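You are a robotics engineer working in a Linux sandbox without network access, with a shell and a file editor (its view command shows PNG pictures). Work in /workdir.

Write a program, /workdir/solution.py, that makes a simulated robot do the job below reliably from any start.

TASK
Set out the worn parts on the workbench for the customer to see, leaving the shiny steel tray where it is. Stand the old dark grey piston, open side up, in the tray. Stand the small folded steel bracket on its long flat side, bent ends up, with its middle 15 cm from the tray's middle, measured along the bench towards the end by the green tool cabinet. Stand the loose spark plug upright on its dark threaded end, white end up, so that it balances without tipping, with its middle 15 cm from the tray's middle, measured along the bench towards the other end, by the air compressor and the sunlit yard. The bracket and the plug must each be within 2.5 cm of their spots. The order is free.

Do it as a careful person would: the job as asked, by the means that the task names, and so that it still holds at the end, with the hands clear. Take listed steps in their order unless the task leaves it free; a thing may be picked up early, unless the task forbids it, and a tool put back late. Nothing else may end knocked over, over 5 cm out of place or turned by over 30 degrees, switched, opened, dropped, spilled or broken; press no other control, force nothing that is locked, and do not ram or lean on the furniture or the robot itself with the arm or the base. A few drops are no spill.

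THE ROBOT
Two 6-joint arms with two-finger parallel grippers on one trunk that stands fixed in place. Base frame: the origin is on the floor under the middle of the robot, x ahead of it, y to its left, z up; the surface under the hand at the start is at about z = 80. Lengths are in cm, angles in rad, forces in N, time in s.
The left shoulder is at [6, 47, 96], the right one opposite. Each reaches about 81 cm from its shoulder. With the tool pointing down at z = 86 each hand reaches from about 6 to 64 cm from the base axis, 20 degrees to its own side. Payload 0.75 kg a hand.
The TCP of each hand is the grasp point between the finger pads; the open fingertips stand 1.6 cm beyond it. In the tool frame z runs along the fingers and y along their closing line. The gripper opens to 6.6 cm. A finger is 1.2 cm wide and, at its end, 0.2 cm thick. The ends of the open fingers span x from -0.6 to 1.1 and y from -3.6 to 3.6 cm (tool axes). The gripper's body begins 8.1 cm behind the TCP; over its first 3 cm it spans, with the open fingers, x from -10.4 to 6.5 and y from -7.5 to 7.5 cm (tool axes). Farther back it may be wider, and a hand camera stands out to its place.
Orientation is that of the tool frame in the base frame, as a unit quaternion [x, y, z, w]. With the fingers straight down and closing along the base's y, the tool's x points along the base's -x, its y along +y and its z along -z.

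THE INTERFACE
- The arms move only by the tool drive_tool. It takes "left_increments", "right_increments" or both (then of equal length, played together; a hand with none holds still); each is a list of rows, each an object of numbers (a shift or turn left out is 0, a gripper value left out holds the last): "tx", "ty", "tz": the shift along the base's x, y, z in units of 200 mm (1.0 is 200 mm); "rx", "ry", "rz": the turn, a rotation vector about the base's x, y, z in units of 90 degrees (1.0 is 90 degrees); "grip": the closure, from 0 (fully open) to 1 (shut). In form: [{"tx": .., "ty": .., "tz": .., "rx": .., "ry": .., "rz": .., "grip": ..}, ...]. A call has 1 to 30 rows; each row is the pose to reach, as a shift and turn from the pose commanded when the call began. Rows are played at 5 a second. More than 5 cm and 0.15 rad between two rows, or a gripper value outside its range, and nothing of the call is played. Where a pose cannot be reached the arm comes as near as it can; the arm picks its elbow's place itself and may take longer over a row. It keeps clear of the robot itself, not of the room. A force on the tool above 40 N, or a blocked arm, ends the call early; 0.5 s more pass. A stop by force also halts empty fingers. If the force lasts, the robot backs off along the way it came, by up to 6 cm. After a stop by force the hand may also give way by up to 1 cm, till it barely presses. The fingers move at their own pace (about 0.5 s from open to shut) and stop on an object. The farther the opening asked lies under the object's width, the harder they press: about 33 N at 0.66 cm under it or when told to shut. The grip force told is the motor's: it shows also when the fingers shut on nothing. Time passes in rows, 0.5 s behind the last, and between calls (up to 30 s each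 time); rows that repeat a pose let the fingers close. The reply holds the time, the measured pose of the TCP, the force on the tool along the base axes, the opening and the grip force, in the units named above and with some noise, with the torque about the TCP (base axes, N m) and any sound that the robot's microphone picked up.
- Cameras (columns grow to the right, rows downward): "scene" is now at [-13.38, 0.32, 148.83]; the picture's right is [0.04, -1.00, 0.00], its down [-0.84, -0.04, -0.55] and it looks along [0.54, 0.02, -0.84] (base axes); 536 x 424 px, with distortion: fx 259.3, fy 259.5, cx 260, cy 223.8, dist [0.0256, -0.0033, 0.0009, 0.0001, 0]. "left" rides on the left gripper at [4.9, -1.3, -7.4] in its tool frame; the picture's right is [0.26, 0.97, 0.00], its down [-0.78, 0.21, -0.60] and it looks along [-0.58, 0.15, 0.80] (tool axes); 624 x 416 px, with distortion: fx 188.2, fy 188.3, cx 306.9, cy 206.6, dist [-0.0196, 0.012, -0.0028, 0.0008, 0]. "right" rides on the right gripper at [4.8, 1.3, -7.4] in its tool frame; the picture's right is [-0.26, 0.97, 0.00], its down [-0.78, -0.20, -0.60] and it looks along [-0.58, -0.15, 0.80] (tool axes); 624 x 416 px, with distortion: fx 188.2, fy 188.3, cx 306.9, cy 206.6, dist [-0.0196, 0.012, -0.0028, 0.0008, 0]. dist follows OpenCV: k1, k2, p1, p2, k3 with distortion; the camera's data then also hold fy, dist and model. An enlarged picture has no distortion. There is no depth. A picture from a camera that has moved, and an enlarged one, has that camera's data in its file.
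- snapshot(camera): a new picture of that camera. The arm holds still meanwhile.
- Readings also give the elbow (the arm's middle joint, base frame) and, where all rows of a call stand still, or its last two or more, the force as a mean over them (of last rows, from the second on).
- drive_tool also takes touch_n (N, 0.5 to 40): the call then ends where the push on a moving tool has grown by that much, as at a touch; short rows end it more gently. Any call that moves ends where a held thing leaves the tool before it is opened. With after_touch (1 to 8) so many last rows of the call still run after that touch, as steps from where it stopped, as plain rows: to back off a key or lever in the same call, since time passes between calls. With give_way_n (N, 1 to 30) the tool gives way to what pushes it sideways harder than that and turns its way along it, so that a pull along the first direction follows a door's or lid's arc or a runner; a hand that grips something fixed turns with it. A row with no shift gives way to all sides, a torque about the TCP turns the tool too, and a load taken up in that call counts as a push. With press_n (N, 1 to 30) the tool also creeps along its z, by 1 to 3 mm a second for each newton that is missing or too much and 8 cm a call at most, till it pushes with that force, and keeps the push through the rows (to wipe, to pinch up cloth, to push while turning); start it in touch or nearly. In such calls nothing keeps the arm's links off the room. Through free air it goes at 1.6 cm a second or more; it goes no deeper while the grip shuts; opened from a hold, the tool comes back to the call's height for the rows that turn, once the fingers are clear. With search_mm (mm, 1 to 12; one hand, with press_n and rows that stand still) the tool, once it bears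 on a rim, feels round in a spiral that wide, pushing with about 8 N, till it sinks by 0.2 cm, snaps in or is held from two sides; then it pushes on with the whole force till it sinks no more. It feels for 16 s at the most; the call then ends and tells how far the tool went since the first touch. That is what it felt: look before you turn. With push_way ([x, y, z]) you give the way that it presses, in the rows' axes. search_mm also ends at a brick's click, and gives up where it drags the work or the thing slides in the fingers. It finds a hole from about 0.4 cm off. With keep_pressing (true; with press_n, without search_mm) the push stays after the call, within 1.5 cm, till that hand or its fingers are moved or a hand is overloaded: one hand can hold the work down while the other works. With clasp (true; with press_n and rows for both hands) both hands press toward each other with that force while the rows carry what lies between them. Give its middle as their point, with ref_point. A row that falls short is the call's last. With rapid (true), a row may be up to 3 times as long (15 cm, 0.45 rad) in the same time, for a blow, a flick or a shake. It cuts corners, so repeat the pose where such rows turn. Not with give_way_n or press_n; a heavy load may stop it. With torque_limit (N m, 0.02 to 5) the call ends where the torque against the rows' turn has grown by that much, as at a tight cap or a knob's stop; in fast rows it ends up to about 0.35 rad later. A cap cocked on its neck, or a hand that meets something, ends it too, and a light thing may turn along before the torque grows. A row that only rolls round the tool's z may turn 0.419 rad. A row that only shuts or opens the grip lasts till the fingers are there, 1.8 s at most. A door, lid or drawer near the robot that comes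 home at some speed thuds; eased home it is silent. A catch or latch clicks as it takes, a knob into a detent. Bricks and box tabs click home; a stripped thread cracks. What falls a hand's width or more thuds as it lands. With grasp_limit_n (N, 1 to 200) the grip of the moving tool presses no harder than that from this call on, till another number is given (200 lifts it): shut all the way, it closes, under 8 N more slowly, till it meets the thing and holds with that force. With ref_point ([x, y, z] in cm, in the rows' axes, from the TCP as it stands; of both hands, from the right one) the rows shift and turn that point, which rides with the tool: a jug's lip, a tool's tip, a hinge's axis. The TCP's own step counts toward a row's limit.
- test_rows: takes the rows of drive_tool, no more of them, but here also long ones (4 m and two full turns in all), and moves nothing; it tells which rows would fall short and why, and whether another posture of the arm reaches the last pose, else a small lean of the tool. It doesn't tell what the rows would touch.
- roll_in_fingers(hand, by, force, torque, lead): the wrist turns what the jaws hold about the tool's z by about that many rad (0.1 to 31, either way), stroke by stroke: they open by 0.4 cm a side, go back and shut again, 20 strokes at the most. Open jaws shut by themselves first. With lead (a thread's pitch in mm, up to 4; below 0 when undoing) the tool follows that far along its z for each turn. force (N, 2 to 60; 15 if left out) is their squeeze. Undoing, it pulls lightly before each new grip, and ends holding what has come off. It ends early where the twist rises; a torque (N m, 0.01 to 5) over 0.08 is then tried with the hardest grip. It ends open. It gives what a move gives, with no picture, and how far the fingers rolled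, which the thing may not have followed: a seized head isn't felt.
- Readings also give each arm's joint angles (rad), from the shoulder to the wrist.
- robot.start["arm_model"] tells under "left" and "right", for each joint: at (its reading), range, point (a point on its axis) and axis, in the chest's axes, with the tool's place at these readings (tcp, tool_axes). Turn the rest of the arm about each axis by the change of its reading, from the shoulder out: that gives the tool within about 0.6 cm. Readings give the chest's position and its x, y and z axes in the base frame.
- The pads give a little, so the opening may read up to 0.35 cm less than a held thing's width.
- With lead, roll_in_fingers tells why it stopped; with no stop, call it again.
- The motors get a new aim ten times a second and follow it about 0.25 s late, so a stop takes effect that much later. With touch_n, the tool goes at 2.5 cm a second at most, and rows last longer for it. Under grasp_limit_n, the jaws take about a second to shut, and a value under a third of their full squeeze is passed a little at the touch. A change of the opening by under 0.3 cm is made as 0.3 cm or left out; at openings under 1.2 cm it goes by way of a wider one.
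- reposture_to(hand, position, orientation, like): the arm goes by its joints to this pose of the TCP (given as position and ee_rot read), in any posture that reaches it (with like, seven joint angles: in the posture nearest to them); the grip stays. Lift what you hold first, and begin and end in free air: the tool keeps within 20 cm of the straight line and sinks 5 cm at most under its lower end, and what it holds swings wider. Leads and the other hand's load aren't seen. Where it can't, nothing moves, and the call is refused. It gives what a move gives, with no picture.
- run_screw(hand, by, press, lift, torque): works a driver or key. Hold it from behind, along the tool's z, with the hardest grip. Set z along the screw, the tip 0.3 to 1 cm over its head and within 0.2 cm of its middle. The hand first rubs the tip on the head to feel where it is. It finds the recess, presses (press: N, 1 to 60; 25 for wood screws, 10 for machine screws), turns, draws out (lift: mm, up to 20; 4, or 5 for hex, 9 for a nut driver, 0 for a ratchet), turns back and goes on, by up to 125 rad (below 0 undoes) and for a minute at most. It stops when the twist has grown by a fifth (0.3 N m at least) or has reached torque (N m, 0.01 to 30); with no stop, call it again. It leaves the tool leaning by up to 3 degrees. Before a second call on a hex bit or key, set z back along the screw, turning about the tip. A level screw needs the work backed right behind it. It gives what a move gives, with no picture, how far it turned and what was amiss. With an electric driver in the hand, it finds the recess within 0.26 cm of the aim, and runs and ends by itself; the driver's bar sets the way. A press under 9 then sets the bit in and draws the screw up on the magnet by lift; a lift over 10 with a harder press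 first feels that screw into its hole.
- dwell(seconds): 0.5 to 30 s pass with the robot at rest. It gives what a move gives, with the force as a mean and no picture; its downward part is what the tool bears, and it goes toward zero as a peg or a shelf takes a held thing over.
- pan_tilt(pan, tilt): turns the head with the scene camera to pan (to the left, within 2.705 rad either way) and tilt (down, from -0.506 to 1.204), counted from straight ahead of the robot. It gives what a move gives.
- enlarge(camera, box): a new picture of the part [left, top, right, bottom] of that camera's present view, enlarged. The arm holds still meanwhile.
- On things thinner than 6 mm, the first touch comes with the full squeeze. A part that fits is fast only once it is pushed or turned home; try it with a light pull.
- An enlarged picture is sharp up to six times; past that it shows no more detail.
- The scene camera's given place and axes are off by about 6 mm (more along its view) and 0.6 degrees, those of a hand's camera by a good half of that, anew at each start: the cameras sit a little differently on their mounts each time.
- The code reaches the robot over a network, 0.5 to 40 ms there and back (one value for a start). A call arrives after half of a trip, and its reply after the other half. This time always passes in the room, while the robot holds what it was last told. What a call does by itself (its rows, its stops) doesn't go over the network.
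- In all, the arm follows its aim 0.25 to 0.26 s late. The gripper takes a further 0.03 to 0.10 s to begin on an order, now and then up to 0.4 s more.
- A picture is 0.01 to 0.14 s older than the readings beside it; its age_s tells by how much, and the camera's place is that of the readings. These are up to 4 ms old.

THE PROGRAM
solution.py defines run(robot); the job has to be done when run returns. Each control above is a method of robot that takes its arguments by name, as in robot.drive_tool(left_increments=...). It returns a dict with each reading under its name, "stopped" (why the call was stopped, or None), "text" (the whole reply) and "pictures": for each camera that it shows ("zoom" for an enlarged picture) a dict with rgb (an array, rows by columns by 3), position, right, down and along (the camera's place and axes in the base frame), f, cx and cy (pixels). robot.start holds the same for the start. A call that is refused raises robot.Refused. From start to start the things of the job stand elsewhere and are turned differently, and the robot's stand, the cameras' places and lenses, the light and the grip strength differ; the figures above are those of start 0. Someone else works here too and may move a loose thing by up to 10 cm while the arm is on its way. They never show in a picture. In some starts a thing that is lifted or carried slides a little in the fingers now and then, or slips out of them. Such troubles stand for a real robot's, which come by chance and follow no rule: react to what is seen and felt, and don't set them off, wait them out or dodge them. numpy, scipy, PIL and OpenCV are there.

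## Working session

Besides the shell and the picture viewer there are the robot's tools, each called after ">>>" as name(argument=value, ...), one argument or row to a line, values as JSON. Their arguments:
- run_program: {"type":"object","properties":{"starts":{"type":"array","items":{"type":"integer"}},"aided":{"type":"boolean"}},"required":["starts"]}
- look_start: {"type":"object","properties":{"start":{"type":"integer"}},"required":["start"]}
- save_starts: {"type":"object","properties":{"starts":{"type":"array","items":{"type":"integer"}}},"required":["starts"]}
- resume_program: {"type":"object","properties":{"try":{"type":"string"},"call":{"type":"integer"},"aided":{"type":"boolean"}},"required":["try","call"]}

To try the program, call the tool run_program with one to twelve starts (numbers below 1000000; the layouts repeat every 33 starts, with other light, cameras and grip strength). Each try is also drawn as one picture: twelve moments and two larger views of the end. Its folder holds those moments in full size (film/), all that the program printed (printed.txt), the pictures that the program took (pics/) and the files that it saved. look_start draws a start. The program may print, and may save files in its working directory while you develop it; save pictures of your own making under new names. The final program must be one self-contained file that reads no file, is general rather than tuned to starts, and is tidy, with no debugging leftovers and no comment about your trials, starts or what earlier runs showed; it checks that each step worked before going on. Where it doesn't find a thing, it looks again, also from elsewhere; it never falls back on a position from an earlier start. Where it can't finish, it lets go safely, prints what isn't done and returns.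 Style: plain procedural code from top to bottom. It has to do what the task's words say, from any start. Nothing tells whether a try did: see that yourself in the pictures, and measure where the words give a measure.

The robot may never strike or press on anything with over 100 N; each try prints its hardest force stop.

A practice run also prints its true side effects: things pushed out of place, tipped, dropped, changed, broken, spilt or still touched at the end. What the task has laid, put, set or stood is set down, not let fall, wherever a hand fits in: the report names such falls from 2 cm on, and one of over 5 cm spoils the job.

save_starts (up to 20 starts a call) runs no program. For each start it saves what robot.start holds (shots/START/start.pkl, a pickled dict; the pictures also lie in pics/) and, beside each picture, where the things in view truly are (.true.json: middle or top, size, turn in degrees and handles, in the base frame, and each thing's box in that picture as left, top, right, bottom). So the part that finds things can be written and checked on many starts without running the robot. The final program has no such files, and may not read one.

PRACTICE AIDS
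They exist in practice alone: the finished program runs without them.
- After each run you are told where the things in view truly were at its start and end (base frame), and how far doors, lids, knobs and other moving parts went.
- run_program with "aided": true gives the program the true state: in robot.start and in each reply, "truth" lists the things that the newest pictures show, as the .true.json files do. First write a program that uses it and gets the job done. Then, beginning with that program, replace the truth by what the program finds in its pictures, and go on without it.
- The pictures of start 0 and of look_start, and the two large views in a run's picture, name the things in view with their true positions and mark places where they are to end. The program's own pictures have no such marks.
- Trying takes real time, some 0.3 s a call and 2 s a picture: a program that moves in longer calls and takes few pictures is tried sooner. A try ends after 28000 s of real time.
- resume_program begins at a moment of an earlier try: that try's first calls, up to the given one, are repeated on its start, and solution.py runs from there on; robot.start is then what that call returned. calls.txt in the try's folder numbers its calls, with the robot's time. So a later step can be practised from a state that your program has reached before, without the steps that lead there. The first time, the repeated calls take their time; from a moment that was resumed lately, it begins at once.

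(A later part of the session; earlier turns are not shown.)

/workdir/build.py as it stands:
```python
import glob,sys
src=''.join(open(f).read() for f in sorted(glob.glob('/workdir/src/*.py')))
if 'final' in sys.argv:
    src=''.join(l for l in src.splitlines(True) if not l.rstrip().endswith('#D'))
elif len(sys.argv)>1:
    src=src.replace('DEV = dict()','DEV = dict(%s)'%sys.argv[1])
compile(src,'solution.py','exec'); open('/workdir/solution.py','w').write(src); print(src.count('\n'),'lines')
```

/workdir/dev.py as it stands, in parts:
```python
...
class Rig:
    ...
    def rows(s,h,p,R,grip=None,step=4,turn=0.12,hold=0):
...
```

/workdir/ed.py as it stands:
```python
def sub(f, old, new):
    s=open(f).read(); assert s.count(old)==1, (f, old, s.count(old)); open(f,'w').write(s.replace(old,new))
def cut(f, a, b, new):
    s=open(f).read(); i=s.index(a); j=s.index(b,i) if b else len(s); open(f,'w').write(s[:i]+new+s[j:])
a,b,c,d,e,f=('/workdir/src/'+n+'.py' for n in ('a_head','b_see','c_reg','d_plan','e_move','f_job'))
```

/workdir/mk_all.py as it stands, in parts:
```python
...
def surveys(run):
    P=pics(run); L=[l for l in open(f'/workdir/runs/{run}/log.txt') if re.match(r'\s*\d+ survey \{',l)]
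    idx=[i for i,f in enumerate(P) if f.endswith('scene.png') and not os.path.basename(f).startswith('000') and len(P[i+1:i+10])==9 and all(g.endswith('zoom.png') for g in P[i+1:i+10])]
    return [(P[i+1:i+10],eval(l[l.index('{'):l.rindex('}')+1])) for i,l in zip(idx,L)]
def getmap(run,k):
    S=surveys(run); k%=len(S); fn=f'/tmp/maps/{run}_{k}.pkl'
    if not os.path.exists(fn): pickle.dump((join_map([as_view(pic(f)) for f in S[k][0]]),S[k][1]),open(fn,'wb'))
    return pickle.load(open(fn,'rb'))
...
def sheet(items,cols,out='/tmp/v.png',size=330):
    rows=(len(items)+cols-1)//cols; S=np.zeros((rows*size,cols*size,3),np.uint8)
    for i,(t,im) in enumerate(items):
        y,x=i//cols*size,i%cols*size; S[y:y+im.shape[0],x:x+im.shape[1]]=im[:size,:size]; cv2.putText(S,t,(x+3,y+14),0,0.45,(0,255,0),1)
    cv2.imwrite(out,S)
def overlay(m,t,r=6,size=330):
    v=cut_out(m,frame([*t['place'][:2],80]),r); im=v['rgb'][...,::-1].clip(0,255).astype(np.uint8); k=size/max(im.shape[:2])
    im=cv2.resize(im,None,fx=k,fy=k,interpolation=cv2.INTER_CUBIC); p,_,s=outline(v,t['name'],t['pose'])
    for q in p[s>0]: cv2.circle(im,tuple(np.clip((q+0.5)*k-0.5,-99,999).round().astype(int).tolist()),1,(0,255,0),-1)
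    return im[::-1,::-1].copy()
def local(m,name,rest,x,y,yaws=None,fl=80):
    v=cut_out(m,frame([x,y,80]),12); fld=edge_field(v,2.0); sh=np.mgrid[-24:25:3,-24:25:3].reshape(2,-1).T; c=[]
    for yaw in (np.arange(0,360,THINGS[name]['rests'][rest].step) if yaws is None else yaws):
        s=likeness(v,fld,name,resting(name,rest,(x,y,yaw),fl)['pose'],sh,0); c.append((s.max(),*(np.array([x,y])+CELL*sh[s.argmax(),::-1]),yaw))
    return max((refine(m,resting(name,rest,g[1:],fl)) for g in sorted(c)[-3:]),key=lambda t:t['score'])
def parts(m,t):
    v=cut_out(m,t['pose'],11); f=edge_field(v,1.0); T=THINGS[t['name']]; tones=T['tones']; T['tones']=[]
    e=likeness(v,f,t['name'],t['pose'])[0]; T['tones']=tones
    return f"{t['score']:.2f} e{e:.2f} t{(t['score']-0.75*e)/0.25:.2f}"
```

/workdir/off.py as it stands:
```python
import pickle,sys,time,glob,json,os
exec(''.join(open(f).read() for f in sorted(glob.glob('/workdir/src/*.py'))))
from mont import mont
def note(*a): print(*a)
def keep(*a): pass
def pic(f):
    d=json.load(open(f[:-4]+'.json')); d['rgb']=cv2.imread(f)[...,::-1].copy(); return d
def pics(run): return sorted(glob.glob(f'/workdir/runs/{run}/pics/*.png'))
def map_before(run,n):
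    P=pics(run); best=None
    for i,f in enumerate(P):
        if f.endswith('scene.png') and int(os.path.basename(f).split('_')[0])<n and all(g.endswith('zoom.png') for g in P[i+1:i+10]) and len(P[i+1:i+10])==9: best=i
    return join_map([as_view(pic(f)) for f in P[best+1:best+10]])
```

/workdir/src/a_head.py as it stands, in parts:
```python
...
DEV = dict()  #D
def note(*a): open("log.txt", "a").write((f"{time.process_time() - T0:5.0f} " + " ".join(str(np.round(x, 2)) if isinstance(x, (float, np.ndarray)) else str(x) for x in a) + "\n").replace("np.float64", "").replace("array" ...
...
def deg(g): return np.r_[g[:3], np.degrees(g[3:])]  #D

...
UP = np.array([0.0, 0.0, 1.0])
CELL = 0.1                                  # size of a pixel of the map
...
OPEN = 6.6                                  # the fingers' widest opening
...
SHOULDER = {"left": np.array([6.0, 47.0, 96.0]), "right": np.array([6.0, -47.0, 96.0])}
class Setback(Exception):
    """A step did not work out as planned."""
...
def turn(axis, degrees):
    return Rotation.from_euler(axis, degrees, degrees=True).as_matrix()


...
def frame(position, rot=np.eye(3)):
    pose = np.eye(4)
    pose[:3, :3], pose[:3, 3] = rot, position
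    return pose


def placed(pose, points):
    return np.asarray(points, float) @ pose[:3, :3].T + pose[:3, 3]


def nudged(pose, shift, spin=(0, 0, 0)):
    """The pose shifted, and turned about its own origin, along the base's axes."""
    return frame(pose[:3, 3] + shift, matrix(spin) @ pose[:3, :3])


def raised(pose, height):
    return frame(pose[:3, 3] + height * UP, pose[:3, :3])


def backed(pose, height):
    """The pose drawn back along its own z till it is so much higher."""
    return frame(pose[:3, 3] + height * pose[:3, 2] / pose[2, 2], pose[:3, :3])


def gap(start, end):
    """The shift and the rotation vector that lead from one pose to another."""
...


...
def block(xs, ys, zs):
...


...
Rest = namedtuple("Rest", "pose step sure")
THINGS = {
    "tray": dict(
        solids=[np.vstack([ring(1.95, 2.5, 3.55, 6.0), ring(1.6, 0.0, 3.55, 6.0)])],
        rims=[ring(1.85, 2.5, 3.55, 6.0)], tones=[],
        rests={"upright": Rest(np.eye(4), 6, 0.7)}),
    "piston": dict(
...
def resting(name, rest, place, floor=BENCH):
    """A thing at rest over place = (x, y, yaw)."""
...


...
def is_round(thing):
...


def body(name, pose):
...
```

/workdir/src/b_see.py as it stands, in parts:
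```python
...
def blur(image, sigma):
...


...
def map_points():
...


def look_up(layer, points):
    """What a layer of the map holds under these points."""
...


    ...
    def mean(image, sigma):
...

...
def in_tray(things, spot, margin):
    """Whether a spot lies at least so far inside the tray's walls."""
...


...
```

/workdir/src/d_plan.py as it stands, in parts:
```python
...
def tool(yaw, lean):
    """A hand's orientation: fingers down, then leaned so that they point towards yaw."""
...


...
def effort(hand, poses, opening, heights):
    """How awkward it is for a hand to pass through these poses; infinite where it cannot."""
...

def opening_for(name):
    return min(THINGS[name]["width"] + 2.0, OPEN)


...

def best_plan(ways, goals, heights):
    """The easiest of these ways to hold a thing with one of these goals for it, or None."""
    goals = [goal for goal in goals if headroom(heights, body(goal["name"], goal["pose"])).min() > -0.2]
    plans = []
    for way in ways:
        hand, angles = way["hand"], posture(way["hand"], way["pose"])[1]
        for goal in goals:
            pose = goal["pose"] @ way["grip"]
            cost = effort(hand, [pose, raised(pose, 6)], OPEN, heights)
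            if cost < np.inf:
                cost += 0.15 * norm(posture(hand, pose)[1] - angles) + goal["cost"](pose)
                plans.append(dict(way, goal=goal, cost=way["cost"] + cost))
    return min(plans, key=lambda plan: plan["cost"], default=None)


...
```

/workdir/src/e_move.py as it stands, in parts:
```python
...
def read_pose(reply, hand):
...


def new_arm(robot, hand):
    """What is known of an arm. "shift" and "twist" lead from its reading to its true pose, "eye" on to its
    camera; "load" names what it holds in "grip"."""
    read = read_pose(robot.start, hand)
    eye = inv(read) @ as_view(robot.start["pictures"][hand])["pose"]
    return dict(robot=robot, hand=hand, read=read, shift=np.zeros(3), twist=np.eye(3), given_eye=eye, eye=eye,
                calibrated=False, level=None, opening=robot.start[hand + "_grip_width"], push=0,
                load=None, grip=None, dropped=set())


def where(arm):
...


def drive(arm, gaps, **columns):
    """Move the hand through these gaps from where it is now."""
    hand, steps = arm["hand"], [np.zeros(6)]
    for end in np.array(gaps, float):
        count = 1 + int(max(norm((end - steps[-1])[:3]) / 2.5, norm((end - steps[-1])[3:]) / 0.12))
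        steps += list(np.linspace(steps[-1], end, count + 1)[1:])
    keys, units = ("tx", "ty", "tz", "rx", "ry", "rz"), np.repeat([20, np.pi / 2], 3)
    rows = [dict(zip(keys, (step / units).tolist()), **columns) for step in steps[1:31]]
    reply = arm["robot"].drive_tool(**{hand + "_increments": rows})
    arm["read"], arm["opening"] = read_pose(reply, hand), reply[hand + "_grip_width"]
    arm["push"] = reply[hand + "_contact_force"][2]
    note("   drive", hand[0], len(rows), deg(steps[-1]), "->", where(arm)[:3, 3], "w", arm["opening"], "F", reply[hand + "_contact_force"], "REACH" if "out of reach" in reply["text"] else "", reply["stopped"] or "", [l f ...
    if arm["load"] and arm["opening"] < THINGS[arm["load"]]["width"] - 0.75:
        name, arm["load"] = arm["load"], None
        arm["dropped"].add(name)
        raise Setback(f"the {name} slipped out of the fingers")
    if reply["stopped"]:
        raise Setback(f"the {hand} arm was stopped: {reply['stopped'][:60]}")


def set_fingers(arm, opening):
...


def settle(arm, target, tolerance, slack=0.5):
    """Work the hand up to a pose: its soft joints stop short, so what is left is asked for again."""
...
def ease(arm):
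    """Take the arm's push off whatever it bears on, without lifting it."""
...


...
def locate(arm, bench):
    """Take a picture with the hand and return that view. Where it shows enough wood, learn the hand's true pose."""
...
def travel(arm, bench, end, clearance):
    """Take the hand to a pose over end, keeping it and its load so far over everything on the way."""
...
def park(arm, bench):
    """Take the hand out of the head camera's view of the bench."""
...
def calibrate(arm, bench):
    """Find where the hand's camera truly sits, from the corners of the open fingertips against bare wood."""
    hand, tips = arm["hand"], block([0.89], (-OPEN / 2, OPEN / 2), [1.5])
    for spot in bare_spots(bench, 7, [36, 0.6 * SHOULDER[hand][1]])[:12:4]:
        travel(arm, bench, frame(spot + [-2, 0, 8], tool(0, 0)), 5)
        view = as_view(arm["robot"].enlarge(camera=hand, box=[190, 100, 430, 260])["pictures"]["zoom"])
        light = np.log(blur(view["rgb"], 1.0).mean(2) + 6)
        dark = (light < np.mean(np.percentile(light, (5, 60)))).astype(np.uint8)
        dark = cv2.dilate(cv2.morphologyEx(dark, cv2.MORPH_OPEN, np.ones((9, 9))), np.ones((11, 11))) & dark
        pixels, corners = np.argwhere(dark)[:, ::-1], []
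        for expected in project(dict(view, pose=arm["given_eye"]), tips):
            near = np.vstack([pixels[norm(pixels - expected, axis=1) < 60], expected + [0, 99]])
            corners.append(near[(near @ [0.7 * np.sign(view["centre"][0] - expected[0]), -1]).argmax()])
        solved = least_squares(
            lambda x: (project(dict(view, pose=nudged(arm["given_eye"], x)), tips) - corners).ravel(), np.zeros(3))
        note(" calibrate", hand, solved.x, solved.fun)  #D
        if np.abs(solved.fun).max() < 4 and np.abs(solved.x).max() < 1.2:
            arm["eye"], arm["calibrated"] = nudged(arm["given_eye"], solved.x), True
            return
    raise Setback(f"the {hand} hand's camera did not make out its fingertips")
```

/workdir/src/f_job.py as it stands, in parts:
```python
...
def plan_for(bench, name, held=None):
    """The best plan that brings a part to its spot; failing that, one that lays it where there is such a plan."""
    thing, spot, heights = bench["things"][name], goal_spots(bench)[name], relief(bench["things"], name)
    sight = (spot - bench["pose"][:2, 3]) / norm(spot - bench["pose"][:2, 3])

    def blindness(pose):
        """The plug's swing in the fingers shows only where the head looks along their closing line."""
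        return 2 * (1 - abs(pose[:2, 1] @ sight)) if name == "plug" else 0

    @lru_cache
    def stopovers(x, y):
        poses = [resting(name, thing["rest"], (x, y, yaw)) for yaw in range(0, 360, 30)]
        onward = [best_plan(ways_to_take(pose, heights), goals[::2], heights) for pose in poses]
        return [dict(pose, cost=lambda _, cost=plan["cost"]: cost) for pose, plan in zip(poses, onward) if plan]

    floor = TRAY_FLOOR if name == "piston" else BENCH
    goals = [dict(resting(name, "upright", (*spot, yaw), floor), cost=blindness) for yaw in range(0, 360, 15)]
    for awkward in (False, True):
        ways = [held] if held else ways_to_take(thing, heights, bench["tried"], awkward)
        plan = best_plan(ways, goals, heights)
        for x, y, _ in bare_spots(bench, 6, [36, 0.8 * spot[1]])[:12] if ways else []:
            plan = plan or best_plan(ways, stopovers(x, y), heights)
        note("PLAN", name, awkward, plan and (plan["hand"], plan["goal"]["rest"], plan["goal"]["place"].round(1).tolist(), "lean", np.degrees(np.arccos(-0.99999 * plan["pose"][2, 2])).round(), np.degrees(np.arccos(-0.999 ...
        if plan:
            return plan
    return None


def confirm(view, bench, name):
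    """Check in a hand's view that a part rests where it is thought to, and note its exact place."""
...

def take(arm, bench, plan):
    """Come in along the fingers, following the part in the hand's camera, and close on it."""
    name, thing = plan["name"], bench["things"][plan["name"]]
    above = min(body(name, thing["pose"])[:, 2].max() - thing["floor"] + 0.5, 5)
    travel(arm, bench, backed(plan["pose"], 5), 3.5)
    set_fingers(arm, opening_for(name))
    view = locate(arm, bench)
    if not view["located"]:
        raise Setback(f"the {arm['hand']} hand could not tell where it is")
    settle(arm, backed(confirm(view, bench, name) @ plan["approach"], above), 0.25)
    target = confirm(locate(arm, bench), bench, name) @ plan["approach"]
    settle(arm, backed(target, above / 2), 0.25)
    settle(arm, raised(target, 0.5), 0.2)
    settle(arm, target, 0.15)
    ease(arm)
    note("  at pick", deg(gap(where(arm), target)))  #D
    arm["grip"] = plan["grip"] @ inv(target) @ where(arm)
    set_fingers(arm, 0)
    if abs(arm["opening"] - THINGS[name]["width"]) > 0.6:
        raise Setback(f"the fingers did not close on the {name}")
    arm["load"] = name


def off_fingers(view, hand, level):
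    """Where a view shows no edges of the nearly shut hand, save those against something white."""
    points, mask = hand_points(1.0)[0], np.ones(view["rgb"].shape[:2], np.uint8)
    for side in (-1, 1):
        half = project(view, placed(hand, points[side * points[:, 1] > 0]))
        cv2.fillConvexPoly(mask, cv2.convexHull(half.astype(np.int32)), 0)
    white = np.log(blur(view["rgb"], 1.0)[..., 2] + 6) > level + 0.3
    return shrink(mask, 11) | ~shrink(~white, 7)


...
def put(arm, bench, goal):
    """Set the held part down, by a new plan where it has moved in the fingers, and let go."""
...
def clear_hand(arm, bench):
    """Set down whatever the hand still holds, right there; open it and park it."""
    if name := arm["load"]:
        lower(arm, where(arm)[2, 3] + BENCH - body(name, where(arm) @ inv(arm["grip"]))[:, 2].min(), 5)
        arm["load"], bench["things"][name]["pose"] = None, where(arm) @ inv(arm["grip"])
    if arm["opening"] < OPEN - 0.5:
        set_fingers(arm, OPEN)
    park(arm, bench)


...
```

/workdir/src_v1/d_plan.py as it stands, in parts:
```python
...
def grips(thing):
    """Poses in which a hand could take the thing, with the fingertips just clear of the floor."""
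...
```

View /tmp/v.png

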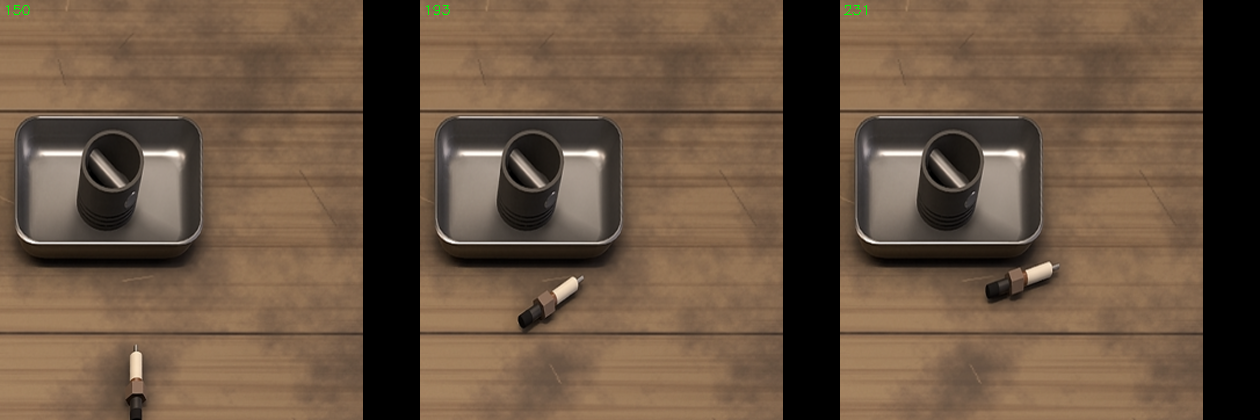

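```bash
cd /workdir && for r in $(ls runs | cut -c1-3 | sort -u); do n=$(ls -d runs/${r}_* | wc -l); h=$(grep -h "^DEV = " runs/${r}_*/solution.py | head -1 | cut -c1-50); echo "$r n=$n $h :: $(cat runs/${r}_*/printed.txt | grep -o "the [a-z]* slipped\|the [a-z]* is not as\|Not done" | sort | uniq -c | tr -s ' \n' ' ')"; done; for s in 86 90 91; do tail -2 runs/017_start$s/calls.txt; grep " survey {" runs/017_start$s/log.txt | tail -1 | sed 's/np.float64//g'; done; tail -1 runs/018_start101/calls.txt
```

```text
003 n=1  :: 
004 n=1  :: 
005 n=1  :: 
006 n=6  :: 
007 n=12  :: 
008 n=2  ::  2 Not done 
009 n=8  ::  1 Not done 3 the piston slipped 
010 n=6  ::  4 Not done 7 the bracket is not as 2 the bracket slipped 1 the piston is not as 2 the plug is not as 
011 n=8  ::  1 the bracket is not as 1 the bracket slipped 1 the piston is not as 
012 n=6 DEV = dict(drop=["piston","bracket","plug"])  #D ::  1 Not done 6 the bracket slipped 3 the piston is not as 6 the piston slipped 6 the plug slipped 
013 n=3 DEV = dict(blind=["bracket","piston","plug"], skew ::  2 Not done 8 the bracket is not as 2 the piston is not as 
014 n=3 DEV = dict(blind=["bracket","piston","plug"], shal ::  1 the bracket is not as 1 the piston is not as 
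015 n=4 DEV = dict(blind=["bracket","piston"], shallow=1)  ::  1 the bracket slipped 1 the piston slipped 
016 n=12 DEV = dict()  #D ::  1 Not done 1 the bracket is not as 1 the piston slipped 1 the plug slipped 
017 n=6 DEV = dict(drop=["bracket"]*6+["piston"]*4+["plug" ::  5 Not done 31 the bracket slipped 18 the piston slipped 3 the plug is not as 19 the plug slipped 
018 n=12  ::  1 Not done 2 the bracket is not as 2 the bracket slipped 5 the plug slipped 
1030 1920.6 s drive_tool
1031 1921.7 s drive_tool
 1009 survey {'tray': ('up', [52.11, -9.55, 179.98], (0.9)), 'bracket': ('up', [52.05, 5.73, 106.64], (0.76)), 'plug': ('lying', [50.69, -19.01, 1.66], (0.7))}
804 1671.3 s drive_tool
805 1672.4 s drive_tool
  909 survey {'tray': ('up', [62.87, 5.28, 359.68], (0.84)), 'plug': ('lying', [59.87, -3.99, 0.85], (0.71))}
717 999.1 s enlarge
718 999.2 s enlarge
  452 survey {'tray': ('up', [57.41, -10.1, 179.27], (0.87)), 'piston': ('up', [57.29, -10.05, 195.0], (0.74)), 'bracket': ('up', [57.82, 4.82, 104.03], (0.73)), 'plug': ('lying', [51.68, -18.65, 137.11], (0.6))}
227 294.1 s enlarge
```

```bash
cd /workdir && cp -r src src_v3 && cat > /tmp/e.py <<'EOF'
exec(open('/workdir/ed.py').read())
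# --- planning
cut(d,'def opening_for(name):','def best_plan(','''def repeats(tried, name, hand, pose):
    """How often a hand has come at a thing from about this side before."""
    return sum((way["name"], way["hand"]) == (name, hand) and norm(gap(way["pose"], pose)[3:]) < 0.3 for way in tried)


def ways_to_take(thing, heights, tried=(), awkward=False):
    """The ways in which a hand can take a resting thing. "grip" is the hand's pose in the thing's frame. The
    awkward ways add shallow grips."""
    name, kind, ways = thing["name"], THINGS[thing["name"]], []
    hold, opening = placed(thing["pose"], kind["hold"]), min(kind["width"] + 2.0, OPEN)
    yaws = range(0, 360, 15) if is_round(thing) else thing["place"][2] + np.array([0, 180])
    leans = range(-50, 51, 10 if is_round(thing) else 5)
    for yaw, lean, clear in product(yaws, leans, kind["clear"] if awkward else kind["clear"][:1]):
        if DEV.get("shallow"): clear = kind["clear"][-1]  #D
        rot = tool(yaw, lean)
        pose = frame(hold - 0.35 * rot[:, 0] + 0.7 * (clear - kind["clear"][0]) * UP, rot)
        tips = placed(pose, block((-0.3, 1.0), [0], [1.6]))[:, 2].min()
        pose = backed(pose, max(thing["floor"] + clear - tips, 0))
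        for hand in SHOULDER:
            cost = effort(hand, [pose, raised(pose, 6), backed(pose, 2), backed(pose, 5)], opening, heights)
            if cost < np.inf:
                ways.append(dict(name=name, hand=hand, pose=pose, grip=inv(thing["pose"]) @ pose, opening=opening,
                                 cost=cost + clear + 0.3 * repeats(tried, name, hand, pose)))
    return ways


def way_to_drag(thing, heights, bare, tried):
    """How shut fingertips, pressed on a thing, can drag it to where it has more room, or None."""
    name, points = thing["name"], body(thing["name"], thing["pose"])
    room = CELL * cv2.distanceTransform((bare & (heights <= thing["floor"])).astype(np.uint8), cv2.DIST_L2, 3)
    over = np.r_[points[:, :2].mean(0), points[:, 2].max() + 1]
    aside = (-30, 0, 30) if thing["rest"] == "lying" else (-60, -30, 0, 30, 60, 90)     # else it would roll
    moves, ways = [], []
    for heading, length in product(aside, (-6, -3, 3, 6)):
        shift = length * turn("z", thing["place"][2] + heading)[:, 0]
        rooms = [look_up(room, points + part * shift) for part in np.linspace(0, 1, 5)]
        if all(np.mean(later == 0) <= np.mean(rooms[0] == 0) for later in rooms):
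            moves.append((np.minimum(rooms[-1], 5).mean() - 0.1 * abs(over[0] + shift[0] - 38), shift))
    for (gain, shift), hand, yaw, lean in product(moves, SHOULDER, range(0, 360, 30), (-20, 0, 20)):
        pose = frame(over - tool(yaw, lean) @ [0.35, 0, 1.6], tool(yaw, lean))
        cost = effort(hand, [pose, backed(pose, 5), nudged(pose, shift), nudged(pose, shift + 5 * UP)], 0, heights)
        if cost < np.inf:
            ways.append(dict(name=name, hand=hand, pose=pose, grip=inv(thing["pose"]) @ pose, opening=0, shift=shift,
                             cost=cost - gain + 0.3 * repeats(tried, name, hand, pose)))
    return min(ways, key=lambda way: way["cost"], default=None)


''')
# --- moving
sub(e,'def drive(arm, gaps, **columns):','def drive(arm, gaps, grip=None, **options):')
sub(e,'''    rows = [dict(zip(keys, (step / units).tolist()), **columns) for step in steps[1:31]]
    reply = arm["robot"].drive_tool(**{hand + "_increments": rows})
''','''    rows = [dict(zip(keys, (step / units).tolist()), **({} if grip is None else {"grip": grip})) for step in steps[1:]]
    reply = arm["robot"].drive_tool(**{hand + "_increments": rows[:30]}, **options)
''')
sub(e,'''    read = read_pose(robot.start, hand)
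''','''    if DEV.get("resume"): robot.start = robot.snapshot(camera=hand)  #D
    read = read_pose(robot.start, hand)
''')
# --- job
sub(f,'''    """The best plan that brings a part to its spot; failing that, one that lays it where there is such a plan."""''',
'''    """The best plan that brings a part to its spot; failing that, one that lays it where there is such a plan;
    failing that, a way to drag it into the open."""''')
sub(f,'''        if plan:
            return plan
    return None


def confirm''','''        if plan:
            return plan
    return None if held else way_to_drag(thing, heights, bench["top"], bench["tried"])


def confirm''')
cut(f,'def take(arm, bench, plan):','def off_fingers','''def line_up(arm, bench, plan, height):
    """Come in along the fingers, following the part in the hand's camera, to so far over the planned pose.
    Returns that pose for the part as it is seen from there."""
    travel(arm, bench, backed(plan["pose"], 5), 3.5)
    set_fingers(arm, plan["opening"])
    view = locate(arm, bench)
    if not view["located"]:
        raise Setback(f"the {arm['hand']} hand could not tell where it is")
    settle(arm, backed(confirm(view, bench, plan["name"]) @ plan["grip"], height), 0.25)
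    return confirm(locate(arm, bench), bench, plan["name"]) @ plan["grip"]


def drag(arm, bench, plan):
    """Press the shut fingertips on the part, draw it along and lift them off."""
    note("DRAG", plan["name"], plan["hand"], plan["shift"], plan["pose"][:3, 2], plan["pose"][:3, 1])  #D
    settle(arm, line_up(arm, bench, plan, 1.5), 0.15)
    way = np.r_[np.zeros(10), np.linspace(0, 1, 20)]
    drive(arm, np.outer(way, [*plan["shift"], 0, 0, 0]), press_n=3, push_way=[0, 0, -1])
    settle(arm, raised(where(arm), 3), 0.8)


def take(arm, bench, plan):
    """Bring the open fingers around the part and close them."""
    name, thing = plan["name"], bench["things"][plan["name"]]
    above = min(body(name, thing["pose"])[:, 2].max() - thing["floor"] + 0.5, 5)
    target = line_up(arm, bench, plan, above)
    settle(arm, backed(target, above / 2), 0.25)
    settle(arm, raised(target, 0.5), 0.2)
    settle(arm, target, 0.15)
    ease(arm)
    note("  at pick", deg(gap(where(arm), target)))  #D
    arm["grip"] = plan["grip"] @ inv(target) @ where(arm)
    set_fingers(arm, 0)
    if abs(arm["opening"] - THINGS[name]["width"]) > 0.6:
        raise Setback(f"the fingers did not close on the {name}")
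    arm["load"] = name


''')
sub(f,'''    if arm["opening"] < OPEN - 0.5:
        set_fingers(arm, OPEN)
    park(arm, bench)
''','''    if arm["opening"] < OPEN - 0.5:
        set_fingers(arm, min(arm["opening"] + 2, OPEN))
    park(arm, bench)
''')
sub(f,'''            take(arm, bench, plan)
            put(arm, bench, plan["goal"])
''','''            if "shift" in plan:
                drag(arm, bench, plan)
            else:
                take(arm, bench, plan)
                put(arm, bench, plan["goal"])
''')
sub(e,'''    hand, tips = arm["hand"], block([0.89], (-OPEN / 2, OPEN / 2), [1.5])
''','''    hand, tips = arm["hand"], block([0.89], (-OPEN / 2, OPEN / 2), [1.5])
    set_fingers(arm, OPEN)
''')
EOF
python /tmp/e.py && python build.py resume=1 && cat > t_drag.py <<'EOF'
exec(open('/workdir/mk_all.py').read())
bench=pickle.load(open('/tmp/b101.pkl','rb'))
for place in [(44.5,-16.7,290.6),(44.9,-10,90),(44.9,-10,270),(51,-18.8,0),(51,-18.8,180),(57.6,-10,90),(51,-1.4,0),(51,-15.2,0)]:
    bench['things']['plug']=resting('plug','lying',place,80.4 if in_tray(bench['things'],place[:2],0) else 80)
    t=time.time(); note=lambda *a:None; p=plan_for(bench,'plug')
    print(place, p and (p['hand'],p.get('shift'),p['pose'][:3,2],p['pose'][:3,1],round(p['cost'],2)),round(time.time()-t,1))
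EOF
python t_drag.py
```

```text
1067 lines
(44.5, -16.7, 290.6) ('right', array([-4.64,  3.81, -0.  ]), array([-0.,  0., -1.]), array([-0.87, -0.5 ,  0.  ]), np.float64(-4.43)) 0.4
(44.9, -10, 90) ('right', array([-3. ,  5.2,  0. ]), array([ 0.34,  0.  , -0.94]), array([0., 1., 0.]), np.float64(-2.78)) 0.3
(44.9, -10, 270) ('right', array([-3. , -5.2,  0. ]), array([ 0.34,  0.  , -0.94]), array([0., 1., 0.]), np.float64(-2.79)) 0.3
(51, -18.8, 0) ('right', array([-5.2, -3. , -0. ]), array([ 0.  ,  0.34, -0.94]), array([-1.,  0.,  0.]), np.float64(-2.87)) 0.3
(51, -18.8, 180) ('right', array([-5.2, -3. ,  0. ]), array([ 0.  ,  0.34, -0.94]), array([-1.,  0.,  0.]), np.float64(-2.98)) 0.3
(57.6, -10, 90) None 0.3
(51, -1.4, 0) None 0.3
(51, -15.2, 0) None 0.2
```

>>> resume_program(
  try="018_start101",
  call=227,
)

```text
start 101: the program crashed; ended at 294 s after 1 calls; force stops 0; side effects: none; picture: runs/019_start101/film.png
truly, at the start (base frame, cm): old piston middle [44.0, 8.1, 81.8], turned 87.0 degrees; bolt dish top [52.6, -10.4, 80.4], turned -90.0 degrees; steel bracket middle [24.4, 11.4, 81.0], turned -90.0 degrees; workbench top [73.0, 17.5, 80.0], turned -90.0 degrees; old spark plug middle [36.4, -13.0, 80.8], turned -90.0 degrees; parts tray middle [52.6, -10.4, 81.2], turned -90.0 degrees; right bench drawer middle [38.9, -7.5, 67.0], slid to 0.0 (shut 0.0, open 34.0)
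truly, at the end (base frame, cm): old piston middle [52.7, -10.5, 82.2], turned 42.0 degrees; bolt dish top [52.6, -10.4, 80.4], turned -90.0 degrees; steel bracket middle [52.4, 5.1, 81.0], turned -44.0 degrees; workbench top [73.0, 17.5, 80.0], turned -90.0 degrees; old spark plug middle [45.6, -17.1, 80.8], turned 20.0 degrees; left bench drawer middle [38.9, 45.5, 67.0], slid to 0.0 (shut 0.0, open 34.0)
truly, parts that move: right bench drawer slides from 0 (shut) to 340 (open) mm: 0 at the start, 0 to 0 on the way, 0 at the end; left bench drawer slides from 0 (shut) to 340 (open) mm: 0 at the start, 0 to 0 on the way, 0 at the end
Traceback (most recent call last):
  File "solution.py", line 1041, in run
    arms = {hand: new_arm(robot, hand) for hand in SHOULDER}
                  ~~~~~~~^^^^^^^^^^^^^
  File "solution.py", line 609, in new_arm
    read = read_pose(robot.start, hand)
  File "solution.py", line 602, in read_pose
    return frame(reply[hand + "_position"], Rotation.from_quat(reply[hand + "_ee_rot"]).as_matrix())
                 ~~~~~^^^^^^^^^^^^^^^^^^^^
KeyError: 'left_position'
```

```bash
cd /workdir && cat > /tmp/e.py <<'EOF'
exec(open('/workdir/ed.py').read())
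sub(e,'robot.start = robot.snapshot(camera=hand)  #D','robot.start = dict(robot.dwell(seconds=0.5), pictures=robot.snapshot(camera=hand)["pictures"])  #D')
EOF
python /tmp/e.py && python build.py resume=1
```

```text
1067 lines
```

>>> resume_program(
  try="018_start101",
  call=227,
)

```text
start 101: the program ran to its end; ended at 468 s after 124 calls; force stops 0; side effects: none; picture: runs/020_start101/film.png
truly, at the start (base frame, cm): old piston middle [44.0, 8.1, 81.8], turned 87.0 degrees; bolt dish top [52.6, -10.4, 80.4], turned -90.0 degrees; steel bracket middle [24.4, 11.4, 81.0], turned -90.0 degrees; workbench top [73.0, 17.5, 80.0], turned -90.0 degrees; old spark plug middle [36.4, -13.0, 80.8], turned -90.0 degrees; parts tray middle [52.6, -10.4, 81.2], turned -90.0 degrees; right bench drawer middle [38.9, -7.5, 67.0], slid to 0.0 (shut 0.0, open 34.0)
truly, at the end (base frame, cm): old piston middle [52.7, -10.5, 82.2], turned 42.0 degrees; bolt dish top [52.6, -10.4, 80.4], turned -90.0 degrees; steel bracket middle [52.4, 5.1, 81.0], turned -44.0 degrees; workbench top [73.0, 17.5, 80.0], turned -90.0 degrees; old spark plug middle [52.4, -25.5, 83.3], turned 168.0 degrees; left bench drawer middle [38.9, 45.5, 67.0], slid to 0.0 (shut 0.0, open 34.0)
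truly, parts that move: right bench drawer slides from 0 (shut) to 340 (open) mm: 0 at the start, 0 to 0 on the way, 0 at the end; left bench drawer slides from 0 (shut) to 340 (open) mm: 0 at the start, 0 to 0 on the way, 0 at the end
All three parts stand on their spots.
```

```bash
cd /workdir && python sv.py 020_start101; sed 's/np.float64//g' runs/020_start101/log.txt | sed -n '/DRAG/,/survey {/p' | grep -v "   off\| expected" | cut -c7-190 | head -40
```

```text
== 020_start101
S: tray u (51.3,-10.1,-0) 0.83; piston u (51.4,-10.1,0) 0.75; bracket u (51.2,5.1,136) 0.74; plug l (44.5,-16.7,291) 0.67
   noplan plug | S: plug l (39.7,-13.6,291) 0.62
   plug right up 51.2 -25.1 75 40 50 1.49 | S: plug u (51.1,-24.9,75) 0.57
   
DRAG plug right [-4.64  3.81 -0.  ] [-0.  0. -1.] [-0.87 -0.5   0.  ]
 travel right 22 [ 32.92 -27.1   87.93] [ 44.37 -16.54  89.24] min x 32.92
  settle 0 [ 0. -0.  0. -0.  0.  0.]
   drive r 6 [ 2.97  2.78  0.38 -0.3   1.22 34.38] -> [ 36.01 -24.15  88.22] w 6.59 F [-11.6, -8.7, -1.2]   []
   drive r 6 [ 3.07  2.78  0.47 -0.13  0.61 34.93] -> [ 39.07 -21.34  88.62] w 6.59 F [-12.9, -11.1, -1.2]   []
   drive r 6 [ 3.46  3.12  0.44  1.21 -0.48 34.12] -> [ 42.59 -18.31  88.95] w 6.59 F [-14.5, -12.0, -1.3]   []
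   drive r 3 [ 1.78  1.77  0.29  0.38 -1.41 17.01] -> [ 44.41 -16.47  89.17] w 6.59 F [-15.4, -12.9, -1.8]   []
  settle 0 [-0.04 -0.07  0.07 -0.04  0.16  0.26]
   drive r 5 [0. 0. 0. 0. 0. 0.] -> [ 44.45 -16.38  89.17] w 0.0 F [-1.7, -1.9, 1.8]   []
  locate (187, 216) change [-1.21  0.12  0.05  1.35  2.22 -4.48]
  seen plug [-0.04  0.05 -0.34] 0.61
   drive r 1 [ 0.47 -0.1  -1.5  -0.58 -0.91  1.65] -> [ 43.79 -16.18  88.11] w 0.0 F [-0.1, -0.1, 4.4]   []
   drive r 1 [ 0.35 -0.2  -1.5  -0.79 -0.7   1.45] -> [ 44.13 -16.29  86.72] w 0.0 F [3.3, 3.5, 6.1]   []
   drive r 1 [ 0.21 -0.2  -0.98  0.    0.    0.  ] -> [ 44.38 -16.41  85.78] w 0.0 F [3.0, 3.9, 6.3]   []
  settle 3 [-0.04 -0.08 -0.04 -0.47 -0.21  0.49]
  locate (137, 157) change [-0.02 -0.01  0.05 -0.03 -0.1  -0.19]
  seen plug [ 0.09  0.03 -2.72] 0.51
   drive r 1 [ 0.06 -0.02 -1.5  -0.28 -0.25 -2.  ] -> [ 44.43 -16.54  84.31] w 0.0 F [4.8, 3.6, 6.1]   []
  settle 1 [-0.    0.09 -0.07 -0.32 -0.04 -0.24]
   drive r 30 [-4.64  3.81 -0.    0.    0.    0.  ] -> [ 40.6  -13.24  82.88] w 0.0 F [16.0, 9.1, 8.7]   []
   drive r 2 [0. 0. 3. 0. 0. 0.] -> [ 39.35 -13.52  83.49] w 0.0 F [-1.4, -2.2, -9.0]   []
   drive r 2 [1.25 0.28 2.39 0.   0.   0.  ] -> [ 40.54 -12.94  86.13] w 0.0 F [-5.0, -3.6, -7.5]   []
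  settle 2 [ 0.06 -0.3  -0.25  1.76 -2.04 -0.45]
   drive r 5 [0. 0. 0. 0. 0. 0.] -> [ 40.63 -12.88  86.25] w 1.99 F [-2.0, -1.2, -6.7]   []
 travel right 22 [ 40.63 -12.88  88.93] [ 22. -42. 108.] min x 22.0
   drive r 2 [0.   0.   2.67 0.   0.   0.  ] -> [ 40.63 -12.91  88.42] w 1.99 F [-3.0, -2.6, -8.2]   []
  settle 1 [ 0.    0.03  0.5   0.44 -0.38  0.01]
   drive r 7 [ -7.77 -10.41   4.39  -7.16   4.33 -22.97] -> [ 33.52 -22.64  94.14] w 1.99 F [12.6, 11.8, -0.5]   []
   drive r 7 [ -6.47  -8.96   4.92  -3.06  -0.51 -25.38] -> [ 27.07 -31.61  99.76] w 1.99 F [10.5, 9.2, 2.0]   []
   drive r 6 [ -3.81  -6.88   5.2    1.57  -6.4  -29.77] -> [ 23.34 -38.57 105.19] w 1.99 F [9.0, 4.7, 2.4]   []
   drive r 4 [ -1.34  -3.43   2.81   1.87  -4.23 -19.14] -> [ 21.77 -42.07 107.73] w 1.99 F [1.3, 1.5, -8.8]   []
  settle 0 [ 0.23  0.07  0.27  0.31 -0.5   0.42]
search plug [('l', [39.7, -13.6, 290.6], (0.62)), ('l', [53.4, -3.0, -1.8], (0.53)), ('l', [70.5, 44.7, 4.6], (0.47)), ('l', [66.9, 42.6, 4.8], (0.47)), ('l', [66.7, 42.0, 355.2], (0.4
survey {'tray': ('up', [51.26, -10.05, 179.95], (0.83)), 'piston': ('up', [51.39, -10.14, 0.0], (0.75)), 'bracket': ('up', [51.23, 5.14, 135.94], (0.74)), 'plug': ('lying', [39.69, -13
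```

```bash
cd /workdir && ls /tmp/maps | tr '\n' ' '; cat > t_pl.py <<'EOF'
exec(open('/workdir/mk_all.py').read())
for run in sorted(glob.glob('runs/017_*')+glob.glob('runs/012_*')):
    run=run[5:]; S=surveys(run); o=[]; last=None
    for k,(P,t) in enumerate(S):
        v=t.get('piston'); s='GONE' if v is None else f"{v[0][0]}({v[1][0]:.0f},{v[1][1]:.0f}){v[2]:.2f}"
        if s[:-4]!=last: o.append(f'{k}:{s}')
        last=s[:-4]
    print(run,'tray',S[0][1]['tray'][1][:2],' '.join(o))
EOF
python t_pl.py
```

```text
011_start18_0.pkl 011_start18_1.pkl 011_start18_3.pkl 011_start35_0.pkl 011_start35_1.pkl 011_start35_5.pkl 011_start37_0.pkl 011_start37_1.pkl 011_start37_3.pkl 011_start3_0.pkl 011_start3_1.pkl 011_start3_3.pkl 011_start42_0.pkl 011_start42_1.pkl 011_start42_3.pkl 011_start57_0.pkl 011_start57_1.pkl 011_start57_3.pkl 011_start59_0.pkl 011_start59_1.pkl 011_start59_3.pkl 011_start7_0.pkl 011_start7_1.pkl 011_start7_3.pkl 012_start60_0.pkl 012_start60_1.pkl 012_start60_7.pkl 012_start61_0.pkl 012_start61_1.pkl 012_start61_2.pkl 012_start61_7.pkl 012_start62_0.pkl 012_start62_1.pkl 012_start62_2.pkl 012_start62_3.pkl 012_start62_7.pkl 012_start63_0.pkl 012_start63_1.pkl 012_start63_2.pkl 012_start63_3.pkl 012_start63_8.pkl 012_start64_0.pkl 012_start64_1.pkl 012_start64_2.pkl 012_start64_6.pkl 012_start65_0.pkl 012_start65_1.pkl 012_start65_2.pkl 012_start65_3.pkl 012_start65_7.pkl 016_start74_0.pkl 016_start74_1.pkl 016_start74_3.pkl 016_start75_0.pkl 016_start75_1.pkl 016_start75_3.pkl 016_start76_0.pkl 016_start76_1.pkl 016_start76_4.pkl 016_start77_0.pkl 016_start77_1.pkl 016_start77_3.pkl 016_start78_0.pkl 016_start78_1.pkl 016_start78_3.pkl 016_start79_0.pkl 016_start79_1.pkl 016_start79_4.pkl 016_start80_0.pkl 016_start80_1.pkl 016_start80_3.pkl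 016_start81_0.pkl 016_start81_1.pkl 016_start81_5.pkl 016_start82_0.pkl 016_start82_1.pkl 016_start82_3.pkl 016_start83_0.pkl 016_start83_1.pkl 016_start83_3.pkl 016_start84_0.pkl 016_start84_1.pkl 016_start84_2.pkl 016_start84_5.pkl 016_start85_0.pkl 016_start85_1.pkl 016_start85_3.pkl 017_start86_1.pkl 017_start86_15.pkl 017_start86_6.pkl 017_start87_20.pkl 017_start88_1.pkl 017_start88_6.pkl 017_start89_0.pkl 017_start89_12.pkl 017_start89_13.pkl 017_start89_15.pkl 017_start90_1.pkl 017_start90_9.pkl 017_start91_1.pkl 017_start91_17.pkl 017_start91_2.pkl 017_start91_3.pkl 012_start60 tray [50.72, -14.87] 0:u(26,-12)0.81 1:l(50,-10)0.74
012_start61 tray [57.6, 1.24] 0:u(24,-0)0.79 1:u(25,0)0.80 2:u(57,1)0.79
012_start62 tray [50.4, -6.18] 0:u(25,-3)0.75 1:u(28,-10)0.77 2:u(28,-9)0.80 3:u(50,-6)0.78
012_start63 tray [56.47, -5.41] 0:u(39,-6)0.80 1:u(40,-6)0.80 2:u(34,-3)0.78 3:u(57,-5)0.77
012_start64 tray [55.55, -9.24] 0:u(28,-4)0.81 1:u(32,-7)0.85 2:u(56,-9)0.75
012_start65 tray [49.12, 3.06] 0:u(38,-5)0.79 1:u(40,5)0.75 2:l(39,7)0.79 3:u(49,3)0.72
017_start86 tray [52.11, -9.57] 0:u(27,-12)0.74 1:l(27,-13)0.74 2:GONE
017_start87 tray [53.78, -9.38] 0:u(25,-4)0.69 1:u(28,-8)0.73 2:u(43,-12)0.80 3:u(43,-14)0.80 9:l(54,-6)0.72 11:l(35,-6)0.73 12:u(54,-10)0.72
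017_start88 tray [53.91, -9.21] 0:u(42,-1)0.72 1:GONE 7:l(50,-21)0.65 8:l(50,-20)0.64 9:l(42,-23)0.63 11:l(41,-23)0.63 12:l(42,-23)0.62 13:u(54,-11)0.77 14:u(55,-9)0.76
017_start89 tray [56.16, -7.24] 0:u(31,9)0.70 1:u(39,2)0.76 2:GONE
017_start90 tray [62.9, 5.27] 0:u(33,12)0.73 1:l(37,9)0.68 2:GONE
017_start91 tray [57.78, -9.96] 0:u(33,7)0.70 1:l(48,-13)0.63 2:l(40,-9)0.64 3:u(56,-12)0.62 10:u(56,-11)0.67 11:u(57,-10)0.74
```

```bash
cd /workdir && cat > t_pl2.py <<'EOF'
exec(open('/workdir/mk_all.py').read())
def change(m,first): return blur(np.abs(np.log(m["rgb"] + 12) - np.log(first["rgb"] + 12)).max(2), 3)
items=[]
for run,k in [('017_start86',2),('017_start87',9),('017_start88',1),('017_start88',7),('017_start89',2),('017_start90',1),('017_start90',2),('017_start91',1),('017_start91',3),('012_start60',1)]:
    m,t=getmap(run,k); m0,t0=getmap(run,0); c=change(m,m0)
    items.append((f'{run[-2:]} {k}',cv2.resize(np.dstack([m['rgb'][...,2],m['rgb'][...,1],np.where(c>0.12,255,m['rgb'][...,0])])[::-1,::-1].clip(0,255).astype(np.uint8),(330,228),interpolation=cv2.INTER_AREA)))
    print(run,k,np.percentile(c[m['top']],[50,90,97]).round(3))
sheet(items,4)
EOF
python t_pl2.py
```

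```text
017_start86 2 [0.03 0.06 0.14]
017_start87 9 [0.01 0.03 0.1 ]
017_start88 1 [0.02 0.05 0.17]
017_start88 7 [0.02 0.06 0.36]
017_start89 2 [0.01 0.02 0.18]
017_start90 1 [0.01 0.02 0.05]
017_start90 2 [0.01 0.03 0.06]
017_start91 1 [0.01 0.02 0.07]
017_start91 3 [0.01 0.02 0.06]
012_start60 1 [0.01 0.03 0.07]
```

View /tmp/v.png

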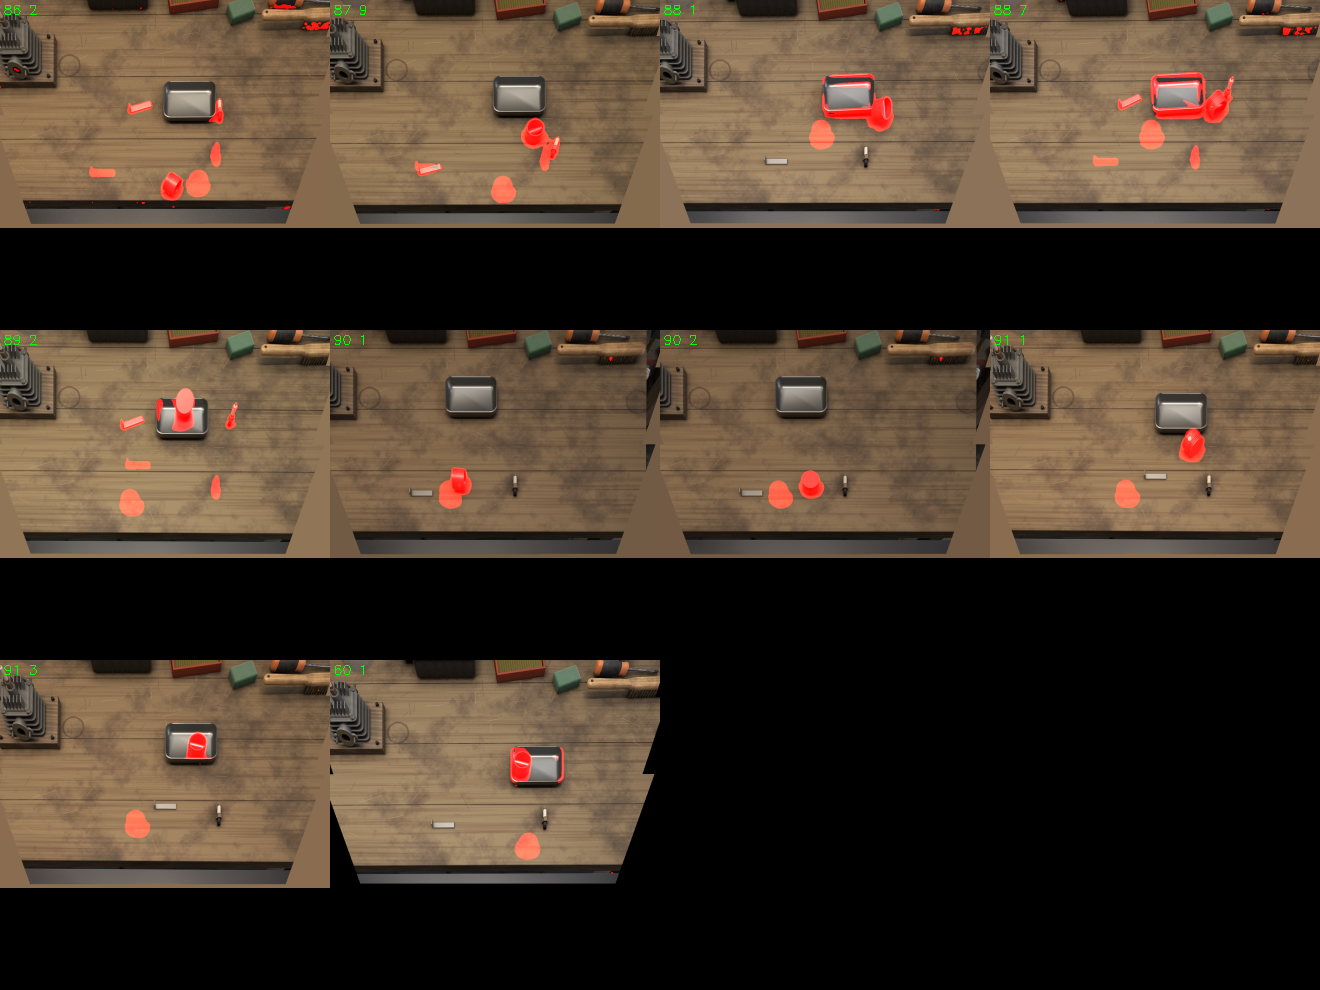

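```bash
cd /workdir && cat > t_pl3.py <<'EOF'
exec(open('/workdir/mk_all.py').read())
def tipped(t):
    r=turn('y',t); return frame((1.8*abs(r[2,2])+2.6*abs(r[0,2]))*UP-1.8*r[:,2],r)
T=(0,30,60,90,120,150,180)
THINGS['piston']['rests']={t:Rest(tipped(t),15 if t%180 else 360,0.65) for t in T}
items=[]
for run,k in [('017_start86',2),('017_start87',9),('017_start88',1),('017_start88',7),('017_start89',2),('017_start90',1),('017_start90',2),('017_start91',1),('017_start91',3),('012_start60',1),('012_start65',2),('016_start84',1)]:
    m,t=getmap(run,k); m0,t0=getmap(run,0)
    c=blur(np.abs(np.log(m["rgb"] + 12) - np.log(m0["rgb"] + 12)).max(2), 3)>0.12
    dark=(c&~m['wood']).astype(np.uint8); d=cv2.distanceTransform(dark,cv2.DIST_L2,3); i=np.unravel_index(d.argmax(),d.shape)
    p=map_points()[i]; eye=m['pose'][:3,3]; p=p+(eye-p)*2.5/(eye[2]-80)
    tr=resting('tray','upright',t0['tray'][1]); fl=80.4 if in_tray({'tray':tr},p[:2],0) else 80
    R=[local(m,'piston',t,p[0],p[1],fl=fl) for t in T]; b=max(R,key=lambda t:t['score'])
    print(run[-2:],k,' '.join(f"{r['rest']}:{r['score']:.2f}" for r in R),'| best',b['rest'],b['place'].round(0),parts(m,b))
    items.append((f"{run[-2:]} {k} t{b['rest']} {b['score']:.2f}",overlay(m,b)))
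sheet(items,4)
EOF
python t_pl3.py
```

```text
86 2 0:0.42 30:0.45 60:0.44 90:0.58 120:0.43 150:0.51 180:0.49 | best 90 [ 26.  -4. 236.] 0.58 e0.64 t0.38
87 9 0:0.80 30:0.62 60:0.65 90:0.59 120:0.65 150:0.67 180:0.65 | best 0 [ 43. -14.   0.] 0.80 e0.74 t0.97
88 1 0:0.50 30:0.58 60:0.57 90:0.50 120:0.52 150:0.63 180:0.49 | best 150 [ 48. -19. 334.] 0.63 e0.54 t0.92
88 7 0:0.50 30:0.61 60:0.57 90:0.65 120:0.59 150:0.62 180:0.51 | best 90 [ 50. -21. 214.] 0.65 e0.71 t0.46
89 2 0:0.30 30:0.30 60:0.23 90:0.30 120:0.22 150:0.42 180:0.31 | best 150 [57. -8.  0.] 0.42 e0.48 t0.23
90 1 0:0.40 30:0.45 60:0.38 90:0.47 120:0.41 150:0.55 180:0.46 | best 150 [35.  8. 19.] 0.55 e0.52 t0.61
90 2 0:0.53 30:0.47 60:0.46 90:0.41 120:0.38 150:0.58 180:0.57 | best 150 [35.  2.  6.] 0.58 e0.61 t0.50
91 1 0:0.38 30:0.44 60:0.47 90:0.46 120:0.52 150:0.50 180:0.42 | best 120 [ 46. -14. 215.] 0.52 e0.36 t0.98
91 3 0:0.62 30:0.60 60:0.62 90:0.59 120:0.71 150:0.63 180:0.61 | best 120 [ 55. -12. -13.] 0.71 e0.66 t0.86
60 1 0:0.65 30:0.67 60:0.65 90:0.64 120:0.64 150:0.66 180:0.63 | best 30 [ 49. -10. 165.] 0.67 e0.58 t0.96
65 2 0:0.60 30:0.65 60:0.66 90:0.76 120:0.67 150:0.73 180:0.58 | best 90 [ 39.   7. 180.] 0.76 e0.78 t0.69
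84 1 0:0.80 30:0.64 60:0.59 90:0.65 120:0.73 150:0.63 180:0.63 | best 0 [51. -7.  0.] 0.80 e0.76 t0.94
```

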